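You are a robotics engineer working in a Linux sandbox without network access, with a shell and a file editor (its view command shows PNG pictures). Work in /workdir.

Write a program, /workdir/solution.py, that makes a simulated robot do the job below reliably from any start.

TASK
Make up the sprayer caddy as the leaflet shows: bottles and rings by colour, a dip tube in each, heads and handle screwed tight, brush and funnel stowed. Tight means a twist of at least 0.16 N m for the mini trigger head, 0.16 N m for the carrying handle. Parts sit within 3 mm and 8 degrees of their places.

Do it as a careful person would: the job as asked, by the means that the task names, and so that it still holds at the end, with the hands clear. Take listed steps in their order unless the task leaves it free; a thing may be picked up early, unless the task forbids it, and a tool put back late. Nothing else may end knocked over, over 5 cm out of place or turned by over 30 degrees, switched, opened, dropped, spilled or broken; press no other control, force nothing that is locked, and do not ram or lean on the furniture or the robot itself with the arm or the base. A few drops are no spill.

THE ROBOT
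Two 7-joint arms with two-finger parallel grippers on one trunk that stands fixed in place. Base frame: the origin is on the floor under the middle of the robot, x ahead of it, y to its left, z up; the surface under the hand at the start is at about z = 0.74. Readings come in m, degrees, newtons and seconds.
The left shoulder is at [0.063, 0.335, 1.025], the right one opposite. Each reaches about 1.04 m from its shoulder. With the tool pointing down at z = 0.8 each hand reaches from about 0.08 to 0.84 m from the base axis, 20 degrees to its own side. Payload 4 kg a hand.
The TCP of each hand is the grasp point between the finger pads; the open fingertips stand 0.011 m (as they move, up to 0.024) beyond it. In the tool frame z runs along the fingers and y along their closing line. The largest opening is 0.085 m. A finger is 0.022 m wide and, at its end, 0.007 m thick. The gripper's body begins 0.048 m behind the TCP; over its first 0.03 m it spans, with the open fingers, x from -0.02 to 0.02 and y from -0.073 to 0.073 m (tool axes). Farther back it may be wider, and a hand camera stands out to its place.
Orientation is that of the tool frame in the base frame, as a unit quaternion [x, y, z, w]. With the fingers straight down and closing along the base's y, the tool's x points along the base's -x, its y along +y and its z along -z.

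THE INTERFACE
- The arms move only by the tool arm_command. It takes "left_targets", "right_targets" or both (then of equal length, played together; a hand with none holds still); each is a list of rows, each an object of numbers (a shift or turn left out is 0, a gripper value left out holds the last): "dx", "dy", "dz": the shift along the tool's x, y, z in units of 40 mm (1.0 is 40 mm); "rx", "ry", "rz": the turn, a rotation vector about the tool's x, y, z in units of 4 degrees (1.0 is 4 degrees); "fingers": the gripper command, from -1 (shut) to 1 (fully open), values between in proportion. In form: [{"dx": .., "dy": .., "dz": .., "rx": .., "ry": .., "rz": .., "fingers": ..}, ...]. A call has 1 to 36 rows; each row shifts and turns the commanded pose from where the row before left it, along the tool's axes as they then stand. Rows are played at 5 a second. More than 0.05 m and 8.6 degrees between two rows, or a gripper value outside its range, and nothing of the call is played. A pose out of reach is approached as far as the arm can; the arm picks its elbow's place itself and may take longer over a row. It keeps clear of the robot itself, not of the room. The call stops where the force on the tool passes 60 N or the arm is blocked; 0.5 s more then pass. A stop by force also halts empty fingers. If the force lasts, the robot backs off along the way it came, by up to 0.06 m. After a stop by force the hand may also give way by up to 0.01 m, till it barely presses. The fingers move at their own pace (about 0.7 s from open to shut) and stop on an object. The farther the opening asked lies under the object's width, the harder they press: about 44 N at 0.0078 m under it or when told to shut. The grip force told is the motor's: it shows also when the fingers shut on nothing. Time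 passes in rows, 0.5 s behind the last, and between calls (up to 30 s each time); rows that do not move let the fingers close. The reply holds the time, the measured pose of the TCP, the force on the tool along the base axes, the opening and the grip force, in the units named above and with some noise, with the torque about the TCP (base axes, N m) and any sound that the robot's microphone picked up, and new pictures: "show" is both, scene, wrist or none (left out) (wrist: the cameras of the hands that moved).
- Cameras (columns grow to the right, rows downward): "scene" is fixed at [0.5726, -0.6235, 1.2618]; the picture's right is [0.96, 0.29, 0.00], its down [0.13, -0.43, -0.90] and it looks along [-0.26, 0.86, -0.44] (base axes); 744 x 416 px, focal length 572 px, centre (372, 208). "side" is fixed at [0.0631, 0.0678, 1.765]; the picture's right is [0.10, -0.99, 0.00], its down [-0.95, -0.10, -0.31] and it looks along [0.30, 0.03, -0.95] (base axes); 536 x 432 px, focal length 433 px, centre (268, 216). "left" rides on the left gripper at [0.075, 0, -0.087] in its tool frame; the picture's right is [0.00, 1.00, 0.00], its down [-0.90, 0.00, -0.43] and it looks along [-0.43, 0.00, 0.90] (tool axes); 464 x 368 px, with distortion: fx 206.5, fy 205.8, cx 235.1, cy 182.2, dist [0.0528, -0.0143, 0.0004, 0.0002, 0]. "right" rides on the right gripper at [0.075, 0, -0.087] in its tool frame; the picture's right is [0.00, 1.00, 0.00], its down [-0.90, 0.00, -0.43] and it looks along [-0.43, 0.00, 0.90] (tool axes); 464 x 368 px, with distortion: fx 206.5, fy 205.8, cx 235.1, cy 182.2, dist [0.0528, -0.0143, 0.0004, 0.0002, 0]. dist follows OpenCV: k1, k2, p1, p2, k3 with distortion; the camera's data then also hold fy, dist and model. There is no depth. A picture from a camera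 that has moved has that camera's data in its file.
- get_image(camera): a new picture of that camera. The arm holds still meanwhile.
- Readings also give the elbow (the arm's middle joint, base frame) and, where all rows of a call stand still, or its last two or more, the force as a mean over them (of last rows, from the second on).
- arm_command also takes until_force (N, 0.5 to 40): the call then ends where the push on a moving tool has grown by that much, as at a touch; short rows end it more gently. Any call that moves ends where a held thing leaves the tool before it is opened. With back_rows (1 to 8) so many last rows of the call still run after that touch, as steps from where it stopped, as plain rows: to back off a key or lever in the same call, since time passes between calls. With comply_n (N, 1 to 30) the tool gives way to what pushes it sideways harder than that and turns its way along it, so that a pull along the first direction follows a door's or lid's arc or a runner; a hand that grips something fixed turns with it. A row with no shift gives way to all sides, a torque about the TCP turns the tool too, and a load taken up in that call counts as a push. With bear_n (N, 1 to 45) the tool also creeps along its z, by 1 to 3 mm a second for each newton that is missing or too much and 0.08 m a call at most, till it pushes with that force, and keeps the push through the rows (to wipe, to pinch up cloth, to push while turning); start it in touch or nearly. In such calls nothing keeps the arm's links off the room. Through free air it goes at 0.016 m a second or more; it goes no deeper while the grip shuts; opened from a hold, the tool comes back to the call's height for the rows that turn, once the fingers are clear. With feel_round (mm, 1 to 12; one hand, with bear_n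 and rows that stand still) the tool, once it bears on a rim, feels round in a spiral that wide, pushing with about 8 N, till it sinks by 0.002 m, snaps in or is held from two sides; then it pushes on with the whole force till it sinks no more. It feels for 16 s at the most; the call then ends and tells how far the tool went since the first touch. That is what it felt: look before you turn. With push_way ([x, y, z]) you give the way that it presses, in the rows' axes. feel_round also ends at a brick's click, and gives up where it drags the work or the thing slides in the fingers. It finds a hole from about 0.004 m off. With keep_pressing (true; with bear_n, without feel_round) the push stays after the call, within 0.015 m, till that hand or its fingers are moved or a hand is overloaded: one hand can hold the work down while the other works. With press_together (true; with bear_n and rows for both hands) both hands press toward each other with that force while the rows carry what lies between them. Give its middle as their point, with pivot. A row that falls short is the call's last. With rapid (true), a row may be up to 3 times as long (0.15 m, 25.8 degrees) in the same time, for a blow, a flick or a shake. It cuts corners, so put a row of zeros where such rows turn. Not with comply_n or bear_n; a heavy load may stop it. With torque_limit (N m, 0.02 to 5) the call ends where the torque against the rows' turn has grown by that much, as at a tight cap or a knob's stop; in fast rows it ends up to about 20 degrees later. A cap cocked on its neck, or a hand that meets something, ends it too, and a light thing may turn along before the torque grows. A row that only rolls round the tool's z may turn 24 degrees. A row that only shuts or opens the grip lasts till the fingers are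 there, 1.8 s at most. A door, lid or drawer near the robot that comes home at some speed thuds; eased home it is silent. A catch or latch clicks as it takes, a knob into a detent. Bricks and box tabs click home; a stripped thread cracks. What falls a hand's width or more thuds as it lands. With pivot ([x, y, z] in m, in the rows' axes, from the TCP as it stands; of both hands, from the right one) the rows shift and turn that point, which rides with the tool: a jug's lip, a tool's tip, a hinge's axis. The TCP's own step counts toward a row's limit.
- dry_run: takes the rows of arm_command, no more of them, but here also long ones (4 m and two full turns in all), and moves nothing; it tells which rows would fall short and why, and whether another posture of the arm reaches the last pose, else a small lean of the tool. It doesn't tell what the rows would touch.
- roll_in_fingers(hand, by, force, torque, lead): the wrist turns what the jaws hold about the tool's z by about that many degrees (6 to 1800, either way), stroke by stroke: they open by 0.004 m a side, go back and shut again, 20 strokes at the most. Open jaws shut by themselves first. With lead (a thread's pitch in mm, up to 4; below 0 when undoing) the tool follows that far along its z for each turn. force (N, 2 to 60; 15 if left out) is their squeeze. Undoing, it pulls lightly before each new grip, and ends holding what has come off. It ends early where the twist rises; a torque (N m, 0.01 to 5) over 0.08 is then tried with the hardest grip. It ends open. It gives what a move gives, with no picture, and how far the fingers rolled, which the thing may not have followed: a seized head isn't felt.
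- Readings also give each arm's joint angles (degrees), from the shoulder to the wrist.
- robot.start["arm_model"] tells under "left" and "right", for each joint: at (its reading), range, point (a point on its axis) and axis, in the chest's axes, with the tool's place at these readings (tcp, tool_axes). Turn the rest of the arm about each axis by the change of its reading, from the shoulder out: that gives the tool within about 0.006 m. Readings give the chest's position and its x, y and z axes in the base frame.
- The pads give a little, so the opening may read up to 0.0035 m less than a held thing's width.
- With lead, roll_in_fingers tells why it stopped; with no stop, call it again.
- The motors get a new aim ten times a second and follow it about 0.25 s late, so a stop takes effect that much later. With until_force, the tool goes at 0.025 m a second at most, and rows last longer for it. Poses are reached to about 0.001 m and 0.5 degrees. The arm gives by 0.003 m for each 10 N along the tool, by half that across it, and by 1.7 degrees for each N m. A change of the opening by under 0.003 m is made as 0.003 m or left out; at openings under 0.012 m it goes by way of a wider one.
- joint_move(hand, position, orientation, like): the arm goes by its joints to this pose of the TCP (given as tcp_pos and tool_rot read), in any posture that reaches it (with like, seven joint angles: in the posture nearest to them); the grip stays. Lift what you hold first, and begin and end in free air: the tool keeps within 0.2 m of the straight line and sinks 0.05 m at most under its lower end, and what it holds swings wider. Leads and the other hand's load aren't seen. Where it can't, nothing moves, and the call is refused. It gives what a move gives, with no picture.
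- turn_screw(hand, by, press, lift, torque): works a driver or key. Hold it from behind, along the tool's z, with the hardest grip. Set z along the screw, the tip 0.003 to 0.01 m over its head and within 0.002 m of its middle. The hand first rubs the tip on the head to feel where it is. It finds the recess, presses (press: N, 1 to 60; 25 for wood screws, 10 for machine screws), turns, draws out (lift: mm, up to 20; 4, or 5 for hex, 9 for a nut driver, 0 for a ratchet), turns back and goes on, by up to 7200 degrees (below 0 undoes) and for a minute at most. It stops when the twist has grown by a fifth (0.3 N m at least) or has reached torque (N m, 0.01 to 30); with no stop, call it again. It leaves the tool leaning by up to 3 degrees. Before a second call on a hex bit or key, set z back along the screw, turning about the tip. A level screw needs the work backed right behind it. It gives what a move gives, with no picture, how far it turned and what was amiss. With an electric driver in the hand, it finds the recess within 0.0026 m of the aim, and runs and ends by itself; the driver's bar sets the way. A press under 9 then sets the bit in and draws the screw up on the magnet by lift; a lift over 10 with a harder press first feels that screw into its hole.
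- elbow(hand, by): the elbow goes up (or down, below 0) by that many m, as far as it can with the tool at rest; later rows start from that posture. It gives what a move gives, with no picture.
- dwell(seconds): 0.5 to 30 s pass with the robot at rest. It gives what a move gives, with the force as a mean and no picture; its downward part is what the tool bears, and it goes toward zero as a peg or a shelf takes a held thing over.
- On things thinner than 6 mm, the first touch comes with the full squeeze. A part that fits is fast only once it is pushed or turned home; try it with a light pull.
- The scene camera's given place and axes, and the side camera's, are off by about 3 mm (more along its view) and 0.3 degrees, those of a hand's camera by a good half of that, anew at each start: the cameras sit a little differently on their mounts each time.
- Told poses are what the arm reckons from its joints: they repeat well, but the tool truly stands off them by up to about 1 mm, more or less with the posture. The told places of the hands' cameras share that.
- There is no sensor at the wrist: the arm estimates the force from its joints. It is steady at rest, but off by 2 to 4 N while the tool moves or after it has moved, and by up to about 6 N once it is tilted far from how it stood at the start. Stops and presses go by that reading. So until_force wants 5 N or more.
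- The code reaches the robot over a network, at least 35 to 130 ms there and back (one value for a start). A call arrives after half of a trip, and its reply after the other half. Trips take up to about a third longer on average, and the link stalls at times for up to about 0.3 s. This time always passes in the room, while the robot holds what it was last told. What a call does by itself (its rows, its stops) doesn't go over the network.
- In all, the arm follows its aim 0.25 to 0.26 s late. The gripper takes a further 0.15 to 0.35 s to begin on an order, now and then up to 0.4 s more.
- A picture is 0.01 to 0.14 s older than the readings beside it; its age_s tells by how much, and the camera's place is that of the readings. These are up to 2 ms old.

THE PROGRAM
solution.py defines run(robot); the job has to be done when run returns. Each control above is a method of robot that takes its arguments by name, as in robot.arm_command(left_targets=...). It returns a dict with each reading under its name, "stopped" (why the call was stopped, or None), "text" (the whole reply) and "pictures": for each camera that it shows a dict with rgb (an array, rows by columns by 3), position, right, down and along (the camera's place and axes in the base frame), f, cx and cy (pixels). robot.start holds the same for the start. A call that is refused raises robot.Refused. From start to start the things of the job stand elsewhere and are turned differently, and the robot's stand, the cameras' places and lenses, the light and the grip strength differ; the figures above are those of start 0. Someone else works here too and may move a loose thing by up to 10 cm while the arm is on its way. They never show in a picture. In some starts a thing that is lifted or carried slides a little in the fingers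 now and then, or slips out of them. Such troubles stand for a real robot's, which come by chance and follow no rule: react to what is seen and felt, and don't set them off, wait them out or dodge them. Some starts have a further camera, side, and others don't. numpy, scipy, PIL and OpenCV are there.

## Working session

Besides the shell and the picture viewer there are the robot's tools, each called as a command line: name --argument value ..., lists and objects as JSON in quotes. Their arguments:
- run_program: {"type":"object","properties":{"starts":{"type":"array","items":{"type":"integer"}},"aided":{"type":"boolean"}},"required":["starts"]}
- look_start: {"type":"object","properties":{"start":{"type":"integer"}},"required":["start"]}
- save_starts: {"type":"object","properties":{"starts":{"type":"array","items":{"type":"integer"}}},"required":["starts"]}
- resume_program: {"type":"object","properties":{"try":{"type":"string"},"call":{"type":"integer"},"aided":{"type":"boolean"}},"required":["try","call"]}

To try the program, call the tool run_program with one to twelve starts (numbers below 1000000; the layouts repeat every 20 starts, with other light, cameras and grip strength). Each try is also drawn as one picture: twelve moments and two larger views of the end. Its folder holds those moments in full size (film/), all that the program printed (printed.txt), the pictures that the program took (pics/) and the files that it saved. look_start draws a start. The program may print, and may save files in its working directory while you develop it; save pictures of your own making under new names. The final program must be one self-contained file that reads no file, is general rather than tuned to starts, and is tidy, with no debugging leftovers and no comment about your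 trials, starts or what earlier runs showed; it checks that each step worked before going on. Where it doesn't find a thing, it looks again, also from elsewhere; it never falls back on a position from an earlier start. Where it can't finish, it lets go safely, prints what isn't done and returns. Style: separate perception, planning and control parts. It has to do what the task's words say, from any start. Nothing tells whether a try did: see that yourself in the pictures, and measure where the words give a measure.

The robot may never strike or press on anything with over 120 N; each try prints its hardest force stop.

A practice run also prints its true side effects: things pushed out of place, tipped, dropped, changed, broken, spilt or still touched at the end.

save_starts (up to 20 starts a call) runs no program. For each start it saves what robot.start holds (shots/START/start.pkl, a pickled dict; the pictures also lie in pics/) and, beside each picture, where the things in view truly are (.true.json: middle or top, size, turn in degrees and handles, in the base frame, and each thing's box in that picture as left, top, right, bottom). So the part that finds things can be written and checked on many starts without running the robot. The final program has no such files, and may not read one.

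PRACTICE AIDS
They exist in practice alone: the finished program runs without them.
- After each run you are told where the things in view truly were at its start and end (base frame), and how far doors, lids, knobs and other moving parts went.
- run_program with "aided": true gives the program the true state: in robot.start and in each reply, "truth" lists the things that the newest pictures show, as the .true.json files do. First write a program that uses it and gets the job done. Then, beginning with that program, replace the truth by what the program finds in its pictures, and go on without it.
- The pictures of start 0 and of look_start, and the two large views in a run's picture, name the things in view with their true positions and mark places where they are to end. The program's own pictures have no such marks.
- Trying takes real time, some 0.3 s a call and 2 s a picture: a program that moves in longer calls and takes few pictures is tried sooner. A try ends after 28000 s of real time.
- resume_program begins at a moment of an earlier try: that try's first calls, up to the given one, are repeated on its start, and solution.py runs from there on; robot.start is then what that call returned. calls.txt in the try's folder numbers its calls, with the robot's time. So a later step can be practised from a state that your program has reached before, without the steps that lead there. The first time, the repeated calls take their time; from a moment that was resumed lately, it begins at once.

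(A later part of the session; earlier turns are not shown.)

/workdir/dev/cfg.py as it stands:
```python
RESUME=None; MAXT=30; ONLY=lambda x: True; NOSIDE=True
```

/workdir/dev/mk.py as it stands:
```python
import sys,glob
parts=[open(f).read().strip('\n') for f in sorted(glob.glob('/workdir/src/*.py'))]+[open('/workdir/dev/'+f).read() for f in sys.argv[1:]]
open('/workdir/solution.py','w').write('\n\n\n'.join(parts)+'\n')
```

```bash
cd /workdir && python3 dev/mk.py cfg.py h.py && python3 -m pyflakes solution.py 2>/dev/null | head; python3 -c "import ast;ast.parse(open('solution.py').read())"
```

```text
(no output)
```

run_program --starts '[34,35,37,38,39,40,41,42,43,44]'

```text
start 34: the program ran to its end; ended at 1577 s after 886 calls; force stops 0; side effects: none; picture: runs/031_start34/film.png
truly, at the start (base frame, m): sprayer caddy middle [0.552, 0.109, 0.765], turned -85.0 degrees; blue square bottle middle [0.442, 0.415, 0.79], turned -118.0 degrees; blue neck ring middle [0.397, 0.145, 0.744], turned 82.0 degrees; dip tube middle [0.571, -0.215, 0.799], turned 89.0 degrees; red square bottle middle [0.402, 0.232, 0.79], turned 61.0 degrees; red neck ring middle [0.31, 0.273, 0.744], turned 119.0 degrees; dip tube middle [0.535, -0.214, 0.799], turned 89.0 degrees; yellow square bottle middle [0.508, 0.253, 0.79], turned 168.0 degrees; yellow neck ring middle [0.368, 0.0, 0.744], turned 84.0 degrees; dip tube middle [0.499, -0.213, 0.799], turned 89.0 degrees; green square bottle middle [0.592, 0.352, 0.79], turned 54.0 degrees; green neck ring middle [0.313, 0.137, 0.744], turned -112.0 degrees; dip tube middle [0.463, -0.212, 0.799], turned 89.0 degrees; neck brush middle [0.423, -0.212, 0.798], turned 89.0 degrees; mini funnel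 middle [0.384, -0.151, 0.772], turned -152.0 degrees; mini trigger head middle [0.676, -0.066, 0.752], turned -77.0 degrees
truly, at the end (base frame, m): sprayer caddy middle [0.553, 0.108, 0.765], turned -86.0 degrees; blue square bottle middle [0.599, 0.161, 0.796], turned -178.0 degrees; blue neck ring middle [0.599, 0.16, 0.828], turned 94.0 degrees; dip tube middle [0.599, 0.161, 0.812], turned 68.0 degrees; red square bottle middle [0.606, 0.061, 0.796], turned 92.0 degrees; red neck ring middle [0.607, 0.062, 0.828], turned 81.0 degrees; dip tube middle [0.606, 0.061, 0.812], turned 89.0 degrees; yellow square bottle middle [0.499, 0.154, 0.796], turned -178.0 degrees; yellow neck ring middle [0.499, 0.153, 0.828], turned 123.0 degrees; dip tube middle [0.5, 0.153, 0.812], turned 87.0 degrees; green square bottle middle [0.507, 0.054, 0.796], turned 2.0 degrees; green neck ring middle [0.506, 0.053, 0.828], turned -130.0 degrees; dip tube middle [0.507, 0.053, 0.812], turned 57.0 degrees; neck brush middle [0.619, 0.112, 0.796], turned 130.0 degrees; mini funnel middle [0.489, 0.103, 0.778], turned -143.0 degrees; mini trigger head middle [0.5, 0.164, 0.858], turned -97.0 degrees
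1577s The caddy is made up. 
sim 1577 cpu 109 real 2913 calls 886 mem 189

start 35: the program ran to its end; ended at 1700 s after 1050 calls; force stops 0; side effects: none; picture: runs/031_start35/film.png
truly, at the start (base frame, m): sprayer caddy middle [0.475, 0.1, 0.765], turned -90.0 degrees; blue square bottle middle [0.388, 0.392, 0.79], turned -172.0 degrees; blue neck ring middle [0.27, 0.115, 0.744], turned 90.0 degrees; dip tube middle [0.626, -0.211, 0.799], turned 89.0 degrees; red square bottle middle [0.349, 0.25, 0.79], turned 94.0 degrees; red neck ring middle [0.302, 0.185, 0.744], turned -52.0 degrees; dip tube middle [0.59, -0.211, 0.799], turned 89.0 degrees; yellow square bottle middle [0.538, 0.265, 0.79], turned 121.0 degrees; yellow neck ring middle [0.288, 0.006, 0.744], turned -161.0 degrees; dip tube middle [0.554, -0.211, 0.799], turned 89.0 degrees; green square bottle middle [0.462, 0.319, 0.79], turned 98.0 degrees; green neck ring middle [0.29, 0.317, 0.744], turned -65.0 degrees; dip tube middle [0.518, -0.21, 0.799], turned 89.0 degrees; neck brush middle [0.478, -0.21, 0.798], turned 89.0 degrees; mini funnel middle [0.428, -0.209, 0.78], turned 89.0 degrees; mini trigger head middle [0.595, -0.065, 0.752], turned -170.0 degrees
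truly, at the end (base frame, m): sprayer caddy middle [0.476, 0.107, 0.765], turned -95.0 degrees; blue square bottle middle [0.53, 0.152, 0.796], turned 173.0 degrees; blue neck ring middle [0.53, 0.153, 0.828], turned 53.0 degrees; dip tube middle [0.53, 0.153, 0.812], turned 138.0 degrees; red square bottle middle [0.521, 0.053, 0.796], turned 83.0 degrees; red neck ring middle [0.521, 0.053, 0.828], turned -89.0 degrees; dip tube middle [0.521, 0.052, 0.812], turned 110.0 degrees; yellow square bottle middle [0.43, 0.161, 0.796], turned 83.0 degrees; yellow neck ring middle [0.43, 0.16, 0.828], turned -116.0 degrees; dip tube middle [0.431, 0.16, 0.812], turned -173.0 degrees; green square bottle middle [0.422, 0.061, 0.796], turned 83.0 degrees; green neck ring middle [0.422, 0.061, 0.828], turned -92.0 degrees; dip tube middle [0.422, 0.061, 0.812], turned 113.0 degrees; neck brush middle [0.541, 0.101, 0.796], turned 124.0 degrees; mini funnel middle [0.411, 0.112, 0.778], turned 112.0 degrees; mini trigger head middle [0.528, 0.162, 0.859], turned -79.0 degrees
708s Trouble: the head at the green pocket does not go in.
947s Trouble: the head at the yellow pocket does not go in.
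1700s The caddy is made up. 
sim 1700 cpu 123 real 3409 calls 1050 mem 188

start 37: the program ran to its end; ended at 1751 s after 1010 calls; force stops 0; side effects: none; picture: runs/031_start37/film.png
truly, at the start (base frame, m): sprayer caddy middle [0.593, 0.102, 0.765], turned -93.0 degrees; blue square bottle middle [0.446, 0.276, 0.79], turned 31.0 degrees; blue neck ring middle [0.403, 0.107, 0.744], turned 141.0 degrees; dip tube middle [0.659, -0.192, 0.799], turned 87.0 degrees; red square bottle middle [0.527, 0.255, 0.79], turned 32.0 degrees; red neck ring middle [0.416, 0.356, 0.744], turned -164.0 degrees; dip tube middle [0.624, -0.19, 0.799], turned 87.0 degrees; yellow square bottle middle [0.625, 0.246, 0.79], turned -160.0 degrees; yellow neck ring middle [0.37, 0.027, 0.744], turned 130.0 degrees; dip tube middle [0.588, -0.189, 0.799], turned 87.0 degrees; green square bottle middle [0.7, 0.31, 0.79], turned 19.0 degrees; green neck ring middle [0.442, 0.201, 0.744], turned -51.0 degrees; dip tube middle [0.552, -0.187, 0.799], turned 87.0 degrees; neck brush middle [0.512, -0.185, 0.798], turned 87.0 degrees; mini funnel middle [0.462, -0.182, 0.78], turned 87.0 degrees; mini trigger head middle [0.712, -0.099, 0.752], turned -96.0 degrees
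truly, at the end (base frame, m): sprayer caddy middle [0.594, 0.102, 0.765], turned -97.0 degrees; blue square bottle middle [0.649, 0.146, 0.796], turned -9.0 degrees; blue neck ring middle [0.65, 0.147, 0.828], turned 169.0 degrees; dip tube middle [0.65, 0.146, 0.812], turned 94.0 degrees; red square bottle middle [0.638, 0.046, 0.796], turned -9.0 degrees; red neck ring middle [0.639, 0.046, 0.828], turned -177.0 degrees; dip tube middle [0.638, 0.047, 0.812], turned 96.0 degrees; yellow square bottle middle [0.55, 0.157, 0.796], turned 171.0 degrees; yellow neck ring middle [0.551, 0.157, 0.828], turned 149.0 degrees; dip tube middle [0.551, 0.157, 0.812], turned -163.0 degrees; green square bottle middle [0.538, 0.058, 0.796], turned -8.0 degrees; green neck ring middle [0.538, 0.058, 0.828], turned -75.0 degrees; dip tube middle [0.539, 0.058, 0.812], turned 157.0 degrees; neck brush middle [0.66, 0.094, 0.796], turned 47.0 degrees; mini funnel middle [0.531, 0.109, 0.778], turned 137.0 degrees; mini trigger head middle [0.636, 0.036, 0.858], turned 79.0 degrees
369s Trouble: the left hand did not get hold of the red ring.
1751s The caddy is made up. 
sim 1751 cpu 117 real 3193 calls 1010 mem 195

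start 38: the program ran to its end; ended at 1874 s after 1102 calls; force stops 0; side effects: none; picture: runs/031_start38/film.png
truly, at the start (base frame, m): sprayer caddy middle [0.516, 0.123, 0.765], turned -87.0 degrees; blue square bottle middle [0.341, 0.342, 0.79], turned 18.0 degrees; blue neck ring middle [0.354, 0.092, 0.744], turned 114.0 degrees; dip tube middle [0.562, -0.196, 0.799], turned 93.0 degrees; red square bottle middle [0.365, 0.273, 0.79], turned -85.0 degrees; red neck ring middle [0.277, 0.26, 0.744], turned 92.0 degrees; dip tube middle [0.526, -0.198, 0.799], turned 93.0 degrees; yellow square bottle middle [0.561, 0.273, 0.79], turned -79.0 degrees; yellow neck ring middle [0.279, 0.092, 0.744], turned 36.0 degrees; dip tube middle [0.49, -0.199, 0.799], turned 93.0 degrees; green square bottle middle [0.486, 0.29, 0.79], turned 16.0 degrees; green neck ring middle [0.33, 0.173, 0.744], turned 82.0 degrees; dip tube middle [0.454, -0.201, 0.799], turned 93.0 degrees; neck brush middle [0.414, -0.203, 0.798], turned 93.0 degrees; mini funnel middle [0.364, -0.206, 0.78], turned 93.0 degrees; mini trigger head middle [0.647, -0.114, 0.752], turned -29.0 degrees
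truly, at the end (base frame, m): sprayer caddy middle [0.518, 0.124, 0.765], turned -88.0 degrees; blue square bottle middle [0.567, 0.177, 0.796], turned 2.0 degrees; blue neck ring middle [0.567, 0.177, 0.828], turned 143.0 degrees; dip tube middle [0.567, 0.175, 0.812], turned 70.0 degrees; red square bottle middle [0.57, 0.076, 0.796], turned -91.0 degrees; red neck ring middle [0.57, 0.076, 0.828], turned 56.0 degrees; dip tube middle [0.571, 0.076, 0.812], turned 114.0 degrees; yellow square bottle middle [0.466, 0.172, 0.796], turned -91.0 degrees; yellow neck ring middle [0.467, 0.172, 0.828], turned 5.0 degrees; dip tube middle [0.467, 0.172, 0.812], turned 67.0 degrees; green square bottle middle [0.47, 0.072, 0.796], turned 0.0 degrees; green neck ring middle [0.471, 0.073, 0.828], turned 47.0 degrees; dip tube middle [0.47, 0.072, 0.812], turned 74.0 degrees; neck brush middle [0.584, 0.126, 0.796], turned 122.0 degrees; mini funnel middle [0.454, 0.122, 0.778], turned 103.0 degrees; mini trigger head middle [0.468, 0.182, 0.858], turned -102.0 degrees
1256s Trouble: the left hand did not get hold of the head.
1278s Trouble: the left hand did not get hold of the head.
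1343s Trouble: the left hand did not get hold of the head.
1365s Trouble: the left hand did not get hold of the head.
1428s Trouble: the left hand did not get hold of the head.
1450s Trouble: the left hand did not get hold of the head.
1513s Trouble: the left hand did not get hold of the head.
1612s Trouble: no free route for the right hand.
1874s Not done: head at the blue pocket. 
sim 1874 cpu 138 real 3331 calls 1102 mem 188

start 39: the program ran to its end; ended at 1512 s after 885 calls; force stops 0; side effects: none; picture: runs/031_start39/film.png
truly, at the start (base frame, m): sprayer caddy middle [0.518, 0.192, 0.765], turned -89.0 degrees; blue square bottle middle [0.375, 0.45, 0.79], turned 41.0 degrees; blue neck ring middle [0.344, 0.144, 0.744], turned 23.0 degrees; dip tube middle [0.634, -0.077, 0.799], turned 94.0 degrees; red square bottle middle [0.438, 0.356, 0.79], turned -94.0 degrees; red neck ring middle [0.374, 0.297, 0.744], turned 131.0 degrees; dip tube middle [0.598, -0.08, 0.799], turned 94.0 degrees; yellow square bottle middle [0.611, 0.366, 0.79], turned -72.0 degrees; yellow neck ring middle [0.277, 0.088, 0.744], turned 51.0 degrees; dip tube middle [0.562, -0.082, 0.799], turned 94.0 degrees; green square bottle middle [0.453, 0.434, 0.79], turned 124.0 degrees; green neck ring middle [0.362, 0.215, 0.744], turned 12.0 degrees; dip tube middle [0.526, -0.085, 0.799], turned 94.0 degrees; neck brush middle [0.486, -0.088, 0.798], turned 94.0 degrees; mini funnel middle [0.405, -0.055, 0.753], turned -88.0 degrees; mini trigger head middle [0.67, 0.034, 0.752], turned -82.0 degrees
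truly, at the end (base frame, m): sprayer caddy middle [0.529, 0.202, 0.765], turned -97.0 degrees; blue square bottle middle [0.585, 0.245, 0.796], turned -10.0 degrees; blue neck ring middle [0.585, 0.245, 0.828], turned 37.0 degrees; dip tube middle [0.585, 0.245, 0.812], turned 87.0 degrees; red square bottle middle [0.572, 0.146, 0.796], turned -99.0 degrees; red neck ring middle [0.572, 0.146, 0.828], turned 95.0 degrees; dip tube middle [0.572, 0.145, 0.812], turned 111.0 degrees; yellow square bottle middle [0.485, 0.258, 0.796], turned -99.0 degrees; yellow neck ring middle [0.485, 0.258, 0.828], turned 69.0 degrees; dip tube middle [0.485, 0.258, 0.812], turned 113.0 degrees; green square bottle middle [0.473, 0.158, 0.796], turned 81.0 degrees; green neck ring middle [0.472, 0.158, 0.828], turned -16.0 degrees; dip tube middle [0.473, 0.159, 0.812], turned 98.0 degrees; neck brush middle [0.594, 0.193, 0.796], turned 136.0 degrees; mini funnel middle [0.466, 0.209, 0.778], turned -71.0 degrees; mini trigger head middle [0.587, 0.255, 0.858], turned -101.0 degrees
973s Not where it was: caddy.
1512s The caddy is made up. 
sim 1512 cpu 130 real 2844 calls 885 mem 184

start 40: the program ran to its end; ended at 1539 s after 888 calls; force stops 0; side effects: none; picture: runs/031_start40/film.png
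truly, at the start (base frame, m): sprayer caddy middle [0.434, 0.188, 0.765], turned -93.0 degrees; blue square bottle middle [0.281, 0.458, 0.79], turned 3.0 degrees; blue neck ring middle [0.298, 0.25, 0.744], turned 65.0 degrees; dip tube middle [0.505, -0.152, 0.799], turned 85.0 degrees; red square bottle middle [0.334, 0.344, 0.79], turned -74.0 degrees; red neck ring middle [0.245, 0.369, 0.744], turned 121.0 degrees; dip tube middle [0.469, -0.149, 0.799], turned 85.0 degrees; yellow square bottle middle [0.456, 0.36, 0.79], turned -153.0 degrees; yellow neck ring middle [0.251, 0.104, 0.744], turned 88.0 degrees; dip tube middle [0.433, -0.146, 0.799], turned 85.0 degrees; green square bottle middle [0.358, 0.41, 0.79], turned 90.0 degrees; green neck ring middle [0.249, 0.161, 0.744], turned 91.0 degrees; dip tube middle [0.397, -0.143, 0.799], turned 85.0 degrees; neck brush middle [0.357, -0.14, 0.798], turned 85.0 degrees; mini funnel middle [0.308, -0.136, 0.78], turned 85.0 degrees; mini trigger head middle [0.484, 0.003, 0.758], turned 165.0 degrees
truly, at the end (base frame, m): sprayer caddy middle [0.432, 0.193, 0.765], turned -97.0 degrees; blue square bottle middle [0.487, 0.237, 0.796], turned -9.0 degrees; blue neck ring middle [0.488, 0.237, 0.828], turned 74.0 degrees; dip tube middle [0.487, 0.237, 0.812], turned 83.0 degrees; red square bottle middle [0.476, 0.138, 0.796], turned -98.0 degrees; red neck ring middle [0.476, 0.138, 0.828], turned 90.0 degrees; dip tube middle [0.477, 0.138, 0.812], turned 96.0 degrees; yellow square bottle middle [0.388, 0.249, 0.796], turned 171.0 degrees; yellow neck ring middle [0.388, 0.248, 0.828], turned 136.0 degrees; dip tube middle [0.389, 0.249, 0.812], turned 91.0 degrees; green square bottle middle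 [0.377, 0.149, 0.796], turned -8.0 degrees; green neck ring middle [0.377, 0.149, 0.828], turned 81.0 degrees; dip tube middle [0.378, 0.149, 0.812], turned 65.0 degrees; neck brush middle [0.497, 0.186, 0.796], turned 118.0 degrees; mini funnel middle [0.369, 0.2, 0.778], turned -175.0 degrees; mini trigger head middle [0.387, 0.147, 0.858], turned 168.0 degrees
1539s The caddy is made up. 
sim 1539 cpu 114 real 2880 calls 888 mem 195

start 41: the program ran to its end; ended at 1470 s after 881 calls; force stops 0; side effects: none; picture: runs/031_start41/film.png
truly, at the start (base frame, m): sprayer caddy middle [0.535, 0.205, 0.765], turned -66.0 degrees; blue square bottle middle [0.407, 0.527, 0.79], turned -144.0 degrees; blue neck ring middle [0.362, 0.214, 0.744], turned 90.0 degrees; dip tube middle [0.595, -0.113, 0.799], turned 91.0 degrees; red square bottle middle [0.412, 0.404, 0.79], turned -36.0 degrees; red neck ring middle [0.322, 0.347, 0.744], turned 127.0 degrees; dip tube middle [0.559, -0.113, 0.799], turned 91.0 degrees; yellow square bottle middle [0.551, 0.377, 0.79], turned -96.0 degrees; yellow neck ring middle [0.379, 0.137, 0.744], turned 1.0 degrees; dip tube middle [0.523, -0.114, 0.799], turned 91.0 degrees; green square bottle middle [0.53, 0.461, 0.79], turned 33.0 degrees; green neck ring middle [0.34, 0.286, 0.744], turned -32.0 degrees; dip tube middle [0.487, -0.114, 0.799], turned 91.0 degrees; neck brush middle [0.447, -0.115, 0.798], turned 91.0 degrees; mini funnel middle [0.397, -0.115, 0.78], turned 91.0 degrees; mini trigger head middle [0.536, -0.004, 0.753], turned -53.0 degrees
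truly, at the end (base frame, m): sprayer caddy middle [0.537, 0.205, 0.765], turned -66.0 degrees; blue square bottle middle [0.563, 0.271, 0.796], turned -159.0 degrees; blue neck ring middle [0.563, 0.27, 0.828], turned 104.0 degrees; dip tube middle [0.563, 0.271, 0.812], turned 124.0 degrees; red square bottle middle [0.603, 0.179, 0.796], turned -68.0 degrees; red neck ring middle [0.604, 0.179, 0.828], turned 99.0 degrees; dip tube middle [0.604, 0.18, 0.812], turned 126.0 degrees; yellow square bottle middle [0.471, 0.23, 0.796], turned -159.0 degrees; yellow neck ring middle [0.472, 0.231, 0.828], turned 20.0 degrees; dip tube middle [0.471, 0.23, 0.812], turned 124.0 degrees; green square bottle middle [0.512, 0.139, 0.796], turned 22.0 degrees; green neck ring middle [0.511, 0.139, 0.828], turned -39.0 degrees; dip tube middle [0.512, 0.139, 0.812], turned 122.0 degrees; neck brush middle [0.598, 0.231, 0.796], turned 148.0 degrees; mini funnel middle [0.479, 0.179, 0.778], turned 119.0 degrees; mini trigger head middle [0.605, 0.169, 0.858], turned 98.0 degrees
712s Not where it was: head.
1470s The caddy is made up. 
sim 1470 cpu 116 real 2790 calls 881 mem 195

start 42: the program ran to its end; ended at 1614 s after 912 calls; force stops 0; side effects: none; picture: runs/031_start42/film.png
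truly, at the start (base frame, m): sprayer caddy middle [0.566, 0.142, 0.765], turned -79.0 degrees; blue square bottle middle [0.4, 0.456, 0.79], turned 164.0 degrees; blue neck ring middle [0.391, 0.126, 0.744], turned -143.0 degrees; dip tube middle [0.631, -0.158, 0.799], turned 88.0 degrees; red square bottle middle [0.41, 0.189, 0.79], turned 13.0 degrees; red neck ring middle [0.368, 0.352, 0.744], turned 9.0 degrees; dip tube middle [0.595, -0.156, 0.799], turned 88.0 degrees; yellow square bottle middle [0.507, 0.294, 0.79], turned -71.0 degrees; yellow neck ring middle [0.34, 0.062, 0.744], turned -150.0 degrees; dip tube middle [0.559, -0.155, 0.799], turned 88.0 degrees; green square bottle middle [0.491, 0.405, 0.79], turned 136.0 degrees; green neck ring middle [0.34, 0.19, 0.744], turned -21.0 degrees; dip tube middle [0.523, -0.154, 0.799], turned 88.0 degrees; neck brush middle [0.483, -0.153, 0.798], turned 88.0 degrees; mini funnel middle [0.395, -0.143, 0.772], turned -2.0 degrees; mini trigger head middle [0.62, -0.037, 0.761], turned -113.0 degrees
truly, at the end (base frame, m): sprayer caddy middle [0.573, 0.147, 0.765], turned -85.0 degrees; blue square bottle middle [0.618, 0.201, 0.796], turned 93.0 degrees; blue neck ring middle [0.618, 0.201, 0.828], turned -113.0 degrees; dip tube middle [0.618, 0.201, 0.812], turned 103.0 degrees; red square bottle middle [0.627, 0.102, 0.796], turned 4.0 degrees; red neck ring middle [0.627, 0.101, 0.828], turned -35.0 degrees; dip tube middle [0.627, 0.101, 0.812], turned -131.0 degrees; yellow square bottle middle [0.518, 0.192, 0.796], turned -87.0 degrees; yellow neck ring middle [0.518, 0.191, 0.828], turned -123.0 degrees; dip tube middle [0.518, 0.191, 0.812], turned 92.0 degrees; green square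 bottle middle [0.527, 0.092, 0.796], turned 93.0 degrees; green neck ring middle [0.528, 0.092, 0.828], turned -44.0 degrees; dip tube middle [0.528, 0.092, 0.812], turned 85.0 degrees; neck brush middle [0.638, 0.152, 0.796], turned -51.0 degrees; mini funnel middle [0.509, 0.141, 0.778], turned 20.0 degrees; mini trigger head middle [0.524, 0.082, 0.858], turned 73.0 degrees
390s Trouble: the left hand did not get hold of the red ring.
1614s The caddy is made up. 
sim 1614 cpu 125 real 3110 calls 912 mem 185

start 43: the program ran to its end; ended at 1562 s after 893 calls; force stops 0; side effects: none; picture: runs/031_start43/film.png
truly, at the start (base frame, m): sprayer caddy middle [0.525, 0.15, 0.765], turned -90.0 degrees; blue square bottle middle [0.379, 0.448, 0.79], turned -163.0 degrees; blue neck ring middle [0.334, 0.165, 0.744], turned -132.0 degrees; dip tube middle [0.597, -0.114, 0.799], turned 93.0 degrees; red square bottle middle [0.432, 0.345, 0.79], turned -41.0 degrees; red neck ring middle [0.364, 0.309, 0.744], turned -98.0 degrees; dip tube middle [0.561, -0.116, 0.799], turned 93.0 degrees; yellow square bottle middle [0.577, 0.319, 0.79], turned 59.0 degrees; yellow neck ring middle [0.319, 0.101, 0.744], turned 50.0 degrees; dip tube middle [0.525, -0.118, 0.799], turned 93.0 degrees; green square bottle middle [0.527, 0.403, 0.79], turned 39.0 degrees; green neck ring middle [0.421, 0.277, 0.744], turned -74.0 degrees; dip tube middle [0.489, -0.12, 0.799], turned 93.0 degrees; neck brush middle [0.449, -0.122, 0.798], turned 93.0 degrees; mini funnel middle [0.368, -0.1, 0.774], turned 167.0 degrees; mini trigger head middle [0.65, -0.02, 0.752], turned 47.0 degrees
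truly, at the end (base frame, m): sprayer caddy middle [0.527, 0.151, 0.765], turned -91.0 degrees; blue square bottle middle [0.577, 0.2, 0.796], turned 177.0 degrees; blue neck ring middle [0.576, 0.2, 0.828], turned -120.0 degrees; dip tube middle [0.577, 0.2, 0.812], turned 111.0 degrees; red square bottle middle [0.576, 0.1, 0.796], turned -92.0 degrees; red neck ring middle [0.576, 0.1, 0.828], turned -117.0 degrees; dip tube middle [0.576, 0.1, 0.812], turned 119.0 degrees; yellow square bottle middle [0.478, 0.201, 0.796], turned -3.0 degrees; yellow neck ring middle [0.478, 0.201, 0.828], turned 33.0 degrees; dip tube middle [0.478, 0.201, 0.812], turned 128.0 degrees; green square bottle middle [0.476, 0.101, 0.796], turned -3.0 degrees; green neck ring middle [0.477, 0.101, 0.828], turned -92.0 degrees; dip tube middle [0.477, 0.101, 0.812], turned 157.0 degrees; neck brush middle [0.593, 0.15, 0.796], turned -150.0 degrees; mini funnel middle [0.462, 0.151, 0.778], turned -10.0 degrees; mini trigger head middle [0.576, 0.21, 0.858], turned -82.0 degrees
1562s The caddy is made up. 
sim 1562 cpu 113 real 2913 calls 893 mem 182

start 44: the program ran to its end; ended at 1902 s after 1144 calls; force stops 0; side effects: none; picture: runs/031_start44/film.png
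truly, at the start (base frame, m): sprayer caddy middle [0.552, 0.173, 0.765], turned 88.0 degrees; blue square bottle middle [0.425, 0.49, 0.79], turned -106.0 degrees; blue neck ring middle [0.316, 0.135, 0.744], turned -168.0 degrees; dip tube middle [0.66, -0.09, 0.799], turned 93.0 degrees; red square bottle middle [0.357, 0.236, 0.79], turned -179.0 degrees; red neck ring middle [0.331, 0.348, 0.744], turned -17.0 degrees; dip tube middle [0.624, -0.092, 0.799], turned 93.0 degrees; yellow square bottle middle [0.551, 0.315, 0.79], turned -62.0 degrees; yellow neck ring middle [0.418, 0.087, 0.744], turned -91.0 degrees; dip tube middle [0.588, -0.094, 0.799], turned 93.0 degrees; green square bottle middle [0.435, 0.305, 0.79], turned 164.0 degrees; green neck ring middle [0.399, 0.395, 0.744], turned 67.0 degrees; dip tube middle [0.552, -0.097, 0.799], turned 93.0 degrees; neck brush middle [0.512, -0.099, 0.798], turned 93.0 degrees; mini funnel middle [0.462, -0.102, 0.78], turned 93.0 degrees; mini trigger head middle [0.649, 0.021, 0.752], turned 86.0 degrees
truly, at the end (base frame, m): sprayer caddy middle [0.555, 0.174, 0.765], turned 86.0 degrees; blue square bottle middle [0.501, 0.128, 0.796], turned 174.0 degrees; blue neck ring middle [0.502, 0.127, 0.828], turned 169.0 degrees; dip tube middle [0.501, 0.127, 0.812], turned 110.0 degrees; red square bottle middle [0.508, 0.227, 0.796], turned 176.0 degrees; red neck ring middle [0.508, 0.228, 0.828], turned -45.0 degrees; dip tube middle [0.51, 0.228, 0.812], turned 105.0 degrees; yellow square bottle middle [0.601, 0.121, 0.796], turned -96.0 degrees; yellow neck ring middle [0.601, 0.121, 0.828], turned -66.0 degrees; dip tube middle [0.601, 0.121, 0.812], turned 91.0 degrees; green square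 bottle middle [0.608, 0.221, 0.796], turned 174.0 degrees; green neck ring middle [0.608, 0.221, 0.828], turned 17.0 degrees; dip tube middle [0.608, 0.221, 0.812], turned 123.0 degrees; neck brush middle [0.489, 0.178, 0.796], turned 61.0 degrees; mini funnel middle [0.618, 0.17, 0.778], turned 101.0 degrees; mini trigger head middle [0.498, 0.118, 0.858], turned 70.0 degrees
146s Not where it was: head.
348s Trouble: the ring at the green pocket does not go in.
356s Trouble: the green ring has tipped in the fingers.
712s Trouble: the tube at the red pocket does not sit as it should.
842s Not where it was: tube.
921s Trouble: no way to take and fit the tube at the red pocket.
941s Trouble: no way to take and fit the tube at the red pocket.
950s Trouble: no way to take and fit the tube at the red pocket.
958s Trouble: no way to take and fit the tube at the red pocket.
967s Trouble: no way to take and fit the tube at the red pocket.
975s Trouble: no way to take and fit the tube at the red pocket.
983s Trouble: no way to take and fit the tube at the red pocket.
1902s Not done: tube at the red pocket, head at the red pocket. 
sim 1902 cpu 214 real 3361 calls 1144 mem 181
```

```bash
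cd /workdir; ls runs | tail -12; cat dev/sum.sh; wc -l src/*.py
```

```text
030_start36
030_start37
031_start34
031_start35
031_start37
031_start38
031_start39
031_start40
031_start41
031_start42
031_start43
031_start44
#!/bin/bash
# sum.sh RUN FROM TO [width]: main events between two sim times
awk -v a=${2:-0} -v b=${3:-99999} '{t=$1+0} t>=a && t<=b' /workdir/runs/$1/log.txt | grep -v '    \. ' | grep -v '   \. ' | grep -E "${5:-PRINT|TAKE|FIT|DONE| in:|HUNT|SETDOWN|HANDOVER|PUTAWAY|RETIGHT| load|inspect| tight|offered|search|False|Error|REFUSED}" | cut -c1-${4:-170}
   103 src/a_geometry.py
   180 src/b1_solids.py
   259 src/b2_parts.py
   290 src/c1_vision.py
   305 src/c2_find.py
   296 src/c3_scene.py
   103 src/d_arm.py
   206 src/e1_space.py
    91 src/e2_grasps.py
   298 src/e3_plan.py
   113 src/f1_body.py
   128 src/f2_moves.py
   379 src/f3_skills.py
   200 src/g_job.py
  2951 total
```

```bash
cd /workdir; for s in 34 35 37 38 39 40 41 42 43 44; do echo "== $s"; grep -h " tight \|leant\|REFUSED joint" runs/031_start$s/log.txt | cut -c1-160; done
```

```text
== 34
800s c473 u75  tight head from -175 turned 741 spin 53
957s c557 u81  tight head from -55 turned 749 spin 166
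1015s c595 u83 REFUSED joint_move it found no way there; nothing moved
1120s c644 u87  tight head from -175 turned 749 spin 46
1261s c716 u92  tight head from -55 turned 749 spin 166
1465s c816 u99  tight handle from -166 turned 1081 spin -166
== 35
823s c541 u81  tight head from 95 turned 749 spin -44
1054s c698 u90  tight head from -85 turned 745 spin 140
1218s c787 u98  tight head from -175 turned 717 spin 78
1390s c884 u104  tight head from -35 turned 721 spin -166
1427s c905 u107 REFUSED joint_move it found no way there; nothing moved
1590s c978 u111  tight handle from 15 turned 1089 spin 6
== 37
861s c538 u76  tight head from 125 turned 717 spin 18
1002s c610 u82  tight head from -40 turned 744 spin -173
1059s c646 u85 REFUSED joint_move it found no way there; nothing moved
1186s c705 u89  tight head from 125 turned 741 spin -6
1406s c819 u98  tight head from -40 turned 734 spin -163
1621s c922 u106  tight handle from -165 turned 1084 spin -169
== 38
802s c503 u83  tight head from -175 turned 742 spin 53
971s c596 u89  tight head from -25 turned 753 spin 162
1138s c688 u95  tight head from 125 turned 749 spin -14
1755s c1027 u126  tight handle from 165 turned 1081 spin 164
== 39
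711s c459 u73  tight head from -160 turned 742 spin 69
841s c526 u78  tight head from -40 turned 742 spin -172
967s c595 u82  tight head from -105 turned 728 spin 67
1136s c689 u90  tight head from -40 turned 757 spin 173
1364s c797 u118  tight handle from -165 turned 1080 spin -165
1425s c832 u122 REFUSED joint_move it found no way there; nothing moved
== 40
811s c498 u81  tight head from -145 turned 742 spin 84
946s c566 u87  tight head from -40 turned 749 spin -180
1067s c628 u91  tight head from -175 turned 721 spin 74
1228s c717 u97  tight head from -40 turned 753 spin 177
1413s c807 u103  tight handle from -165 turned 1080 spin -165
== 41
689s c444 u75  tight head from 110 turned 746 spin -26
863s c533 u81  tight head from 110 turned 737 spin -17
1004s c617 u88  tight head from -54 turned 742 spin 174
1124s c681 u93  tight head from -70 turned 717 spin -177
1364s c806 u106  tight handle from -180 turned 1083 spin 178
== 42
856s c512 u86  tight head from 110 turned 745 spin -25
984s c571 u91  tight head from -55 turned 717 spin -162
1126s c647 u96  tight head from -115 turned 721 spin 74
1259s c714 u102  tight head from -55 turned 736 spin 179
1489s c830 u113  tight handle from -165 turned 1084 spin -169
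== 43
777s c478 u78  tight head from 125 turned 749 spin -14
914s c548 u83  tight head from -55 turned 721 spin -166
1038s c615 u88  tight head from -175 turned 717 spin 77
1200s c698 u93  tight head from -40 turned 746 spin -175
1259s c739 u96 REFUSED joint_move it found no way there; nothing moved
1403s c800 u100  tight handle from 15 turned 1085 spin 10
1470s c837 u106 REFUSED joint_move it found no way there; nothing moved
== 44
1181s c746 u176  tight head from 140 turned 753 spin -3
1363s c844 u184  tight head from -55 turned 750 spin 166
1548s c944 u189  tight head from -55 turned 753 spin 162
1787s c1066 u202  tight handle from -165 turned 1081 spin -166
```

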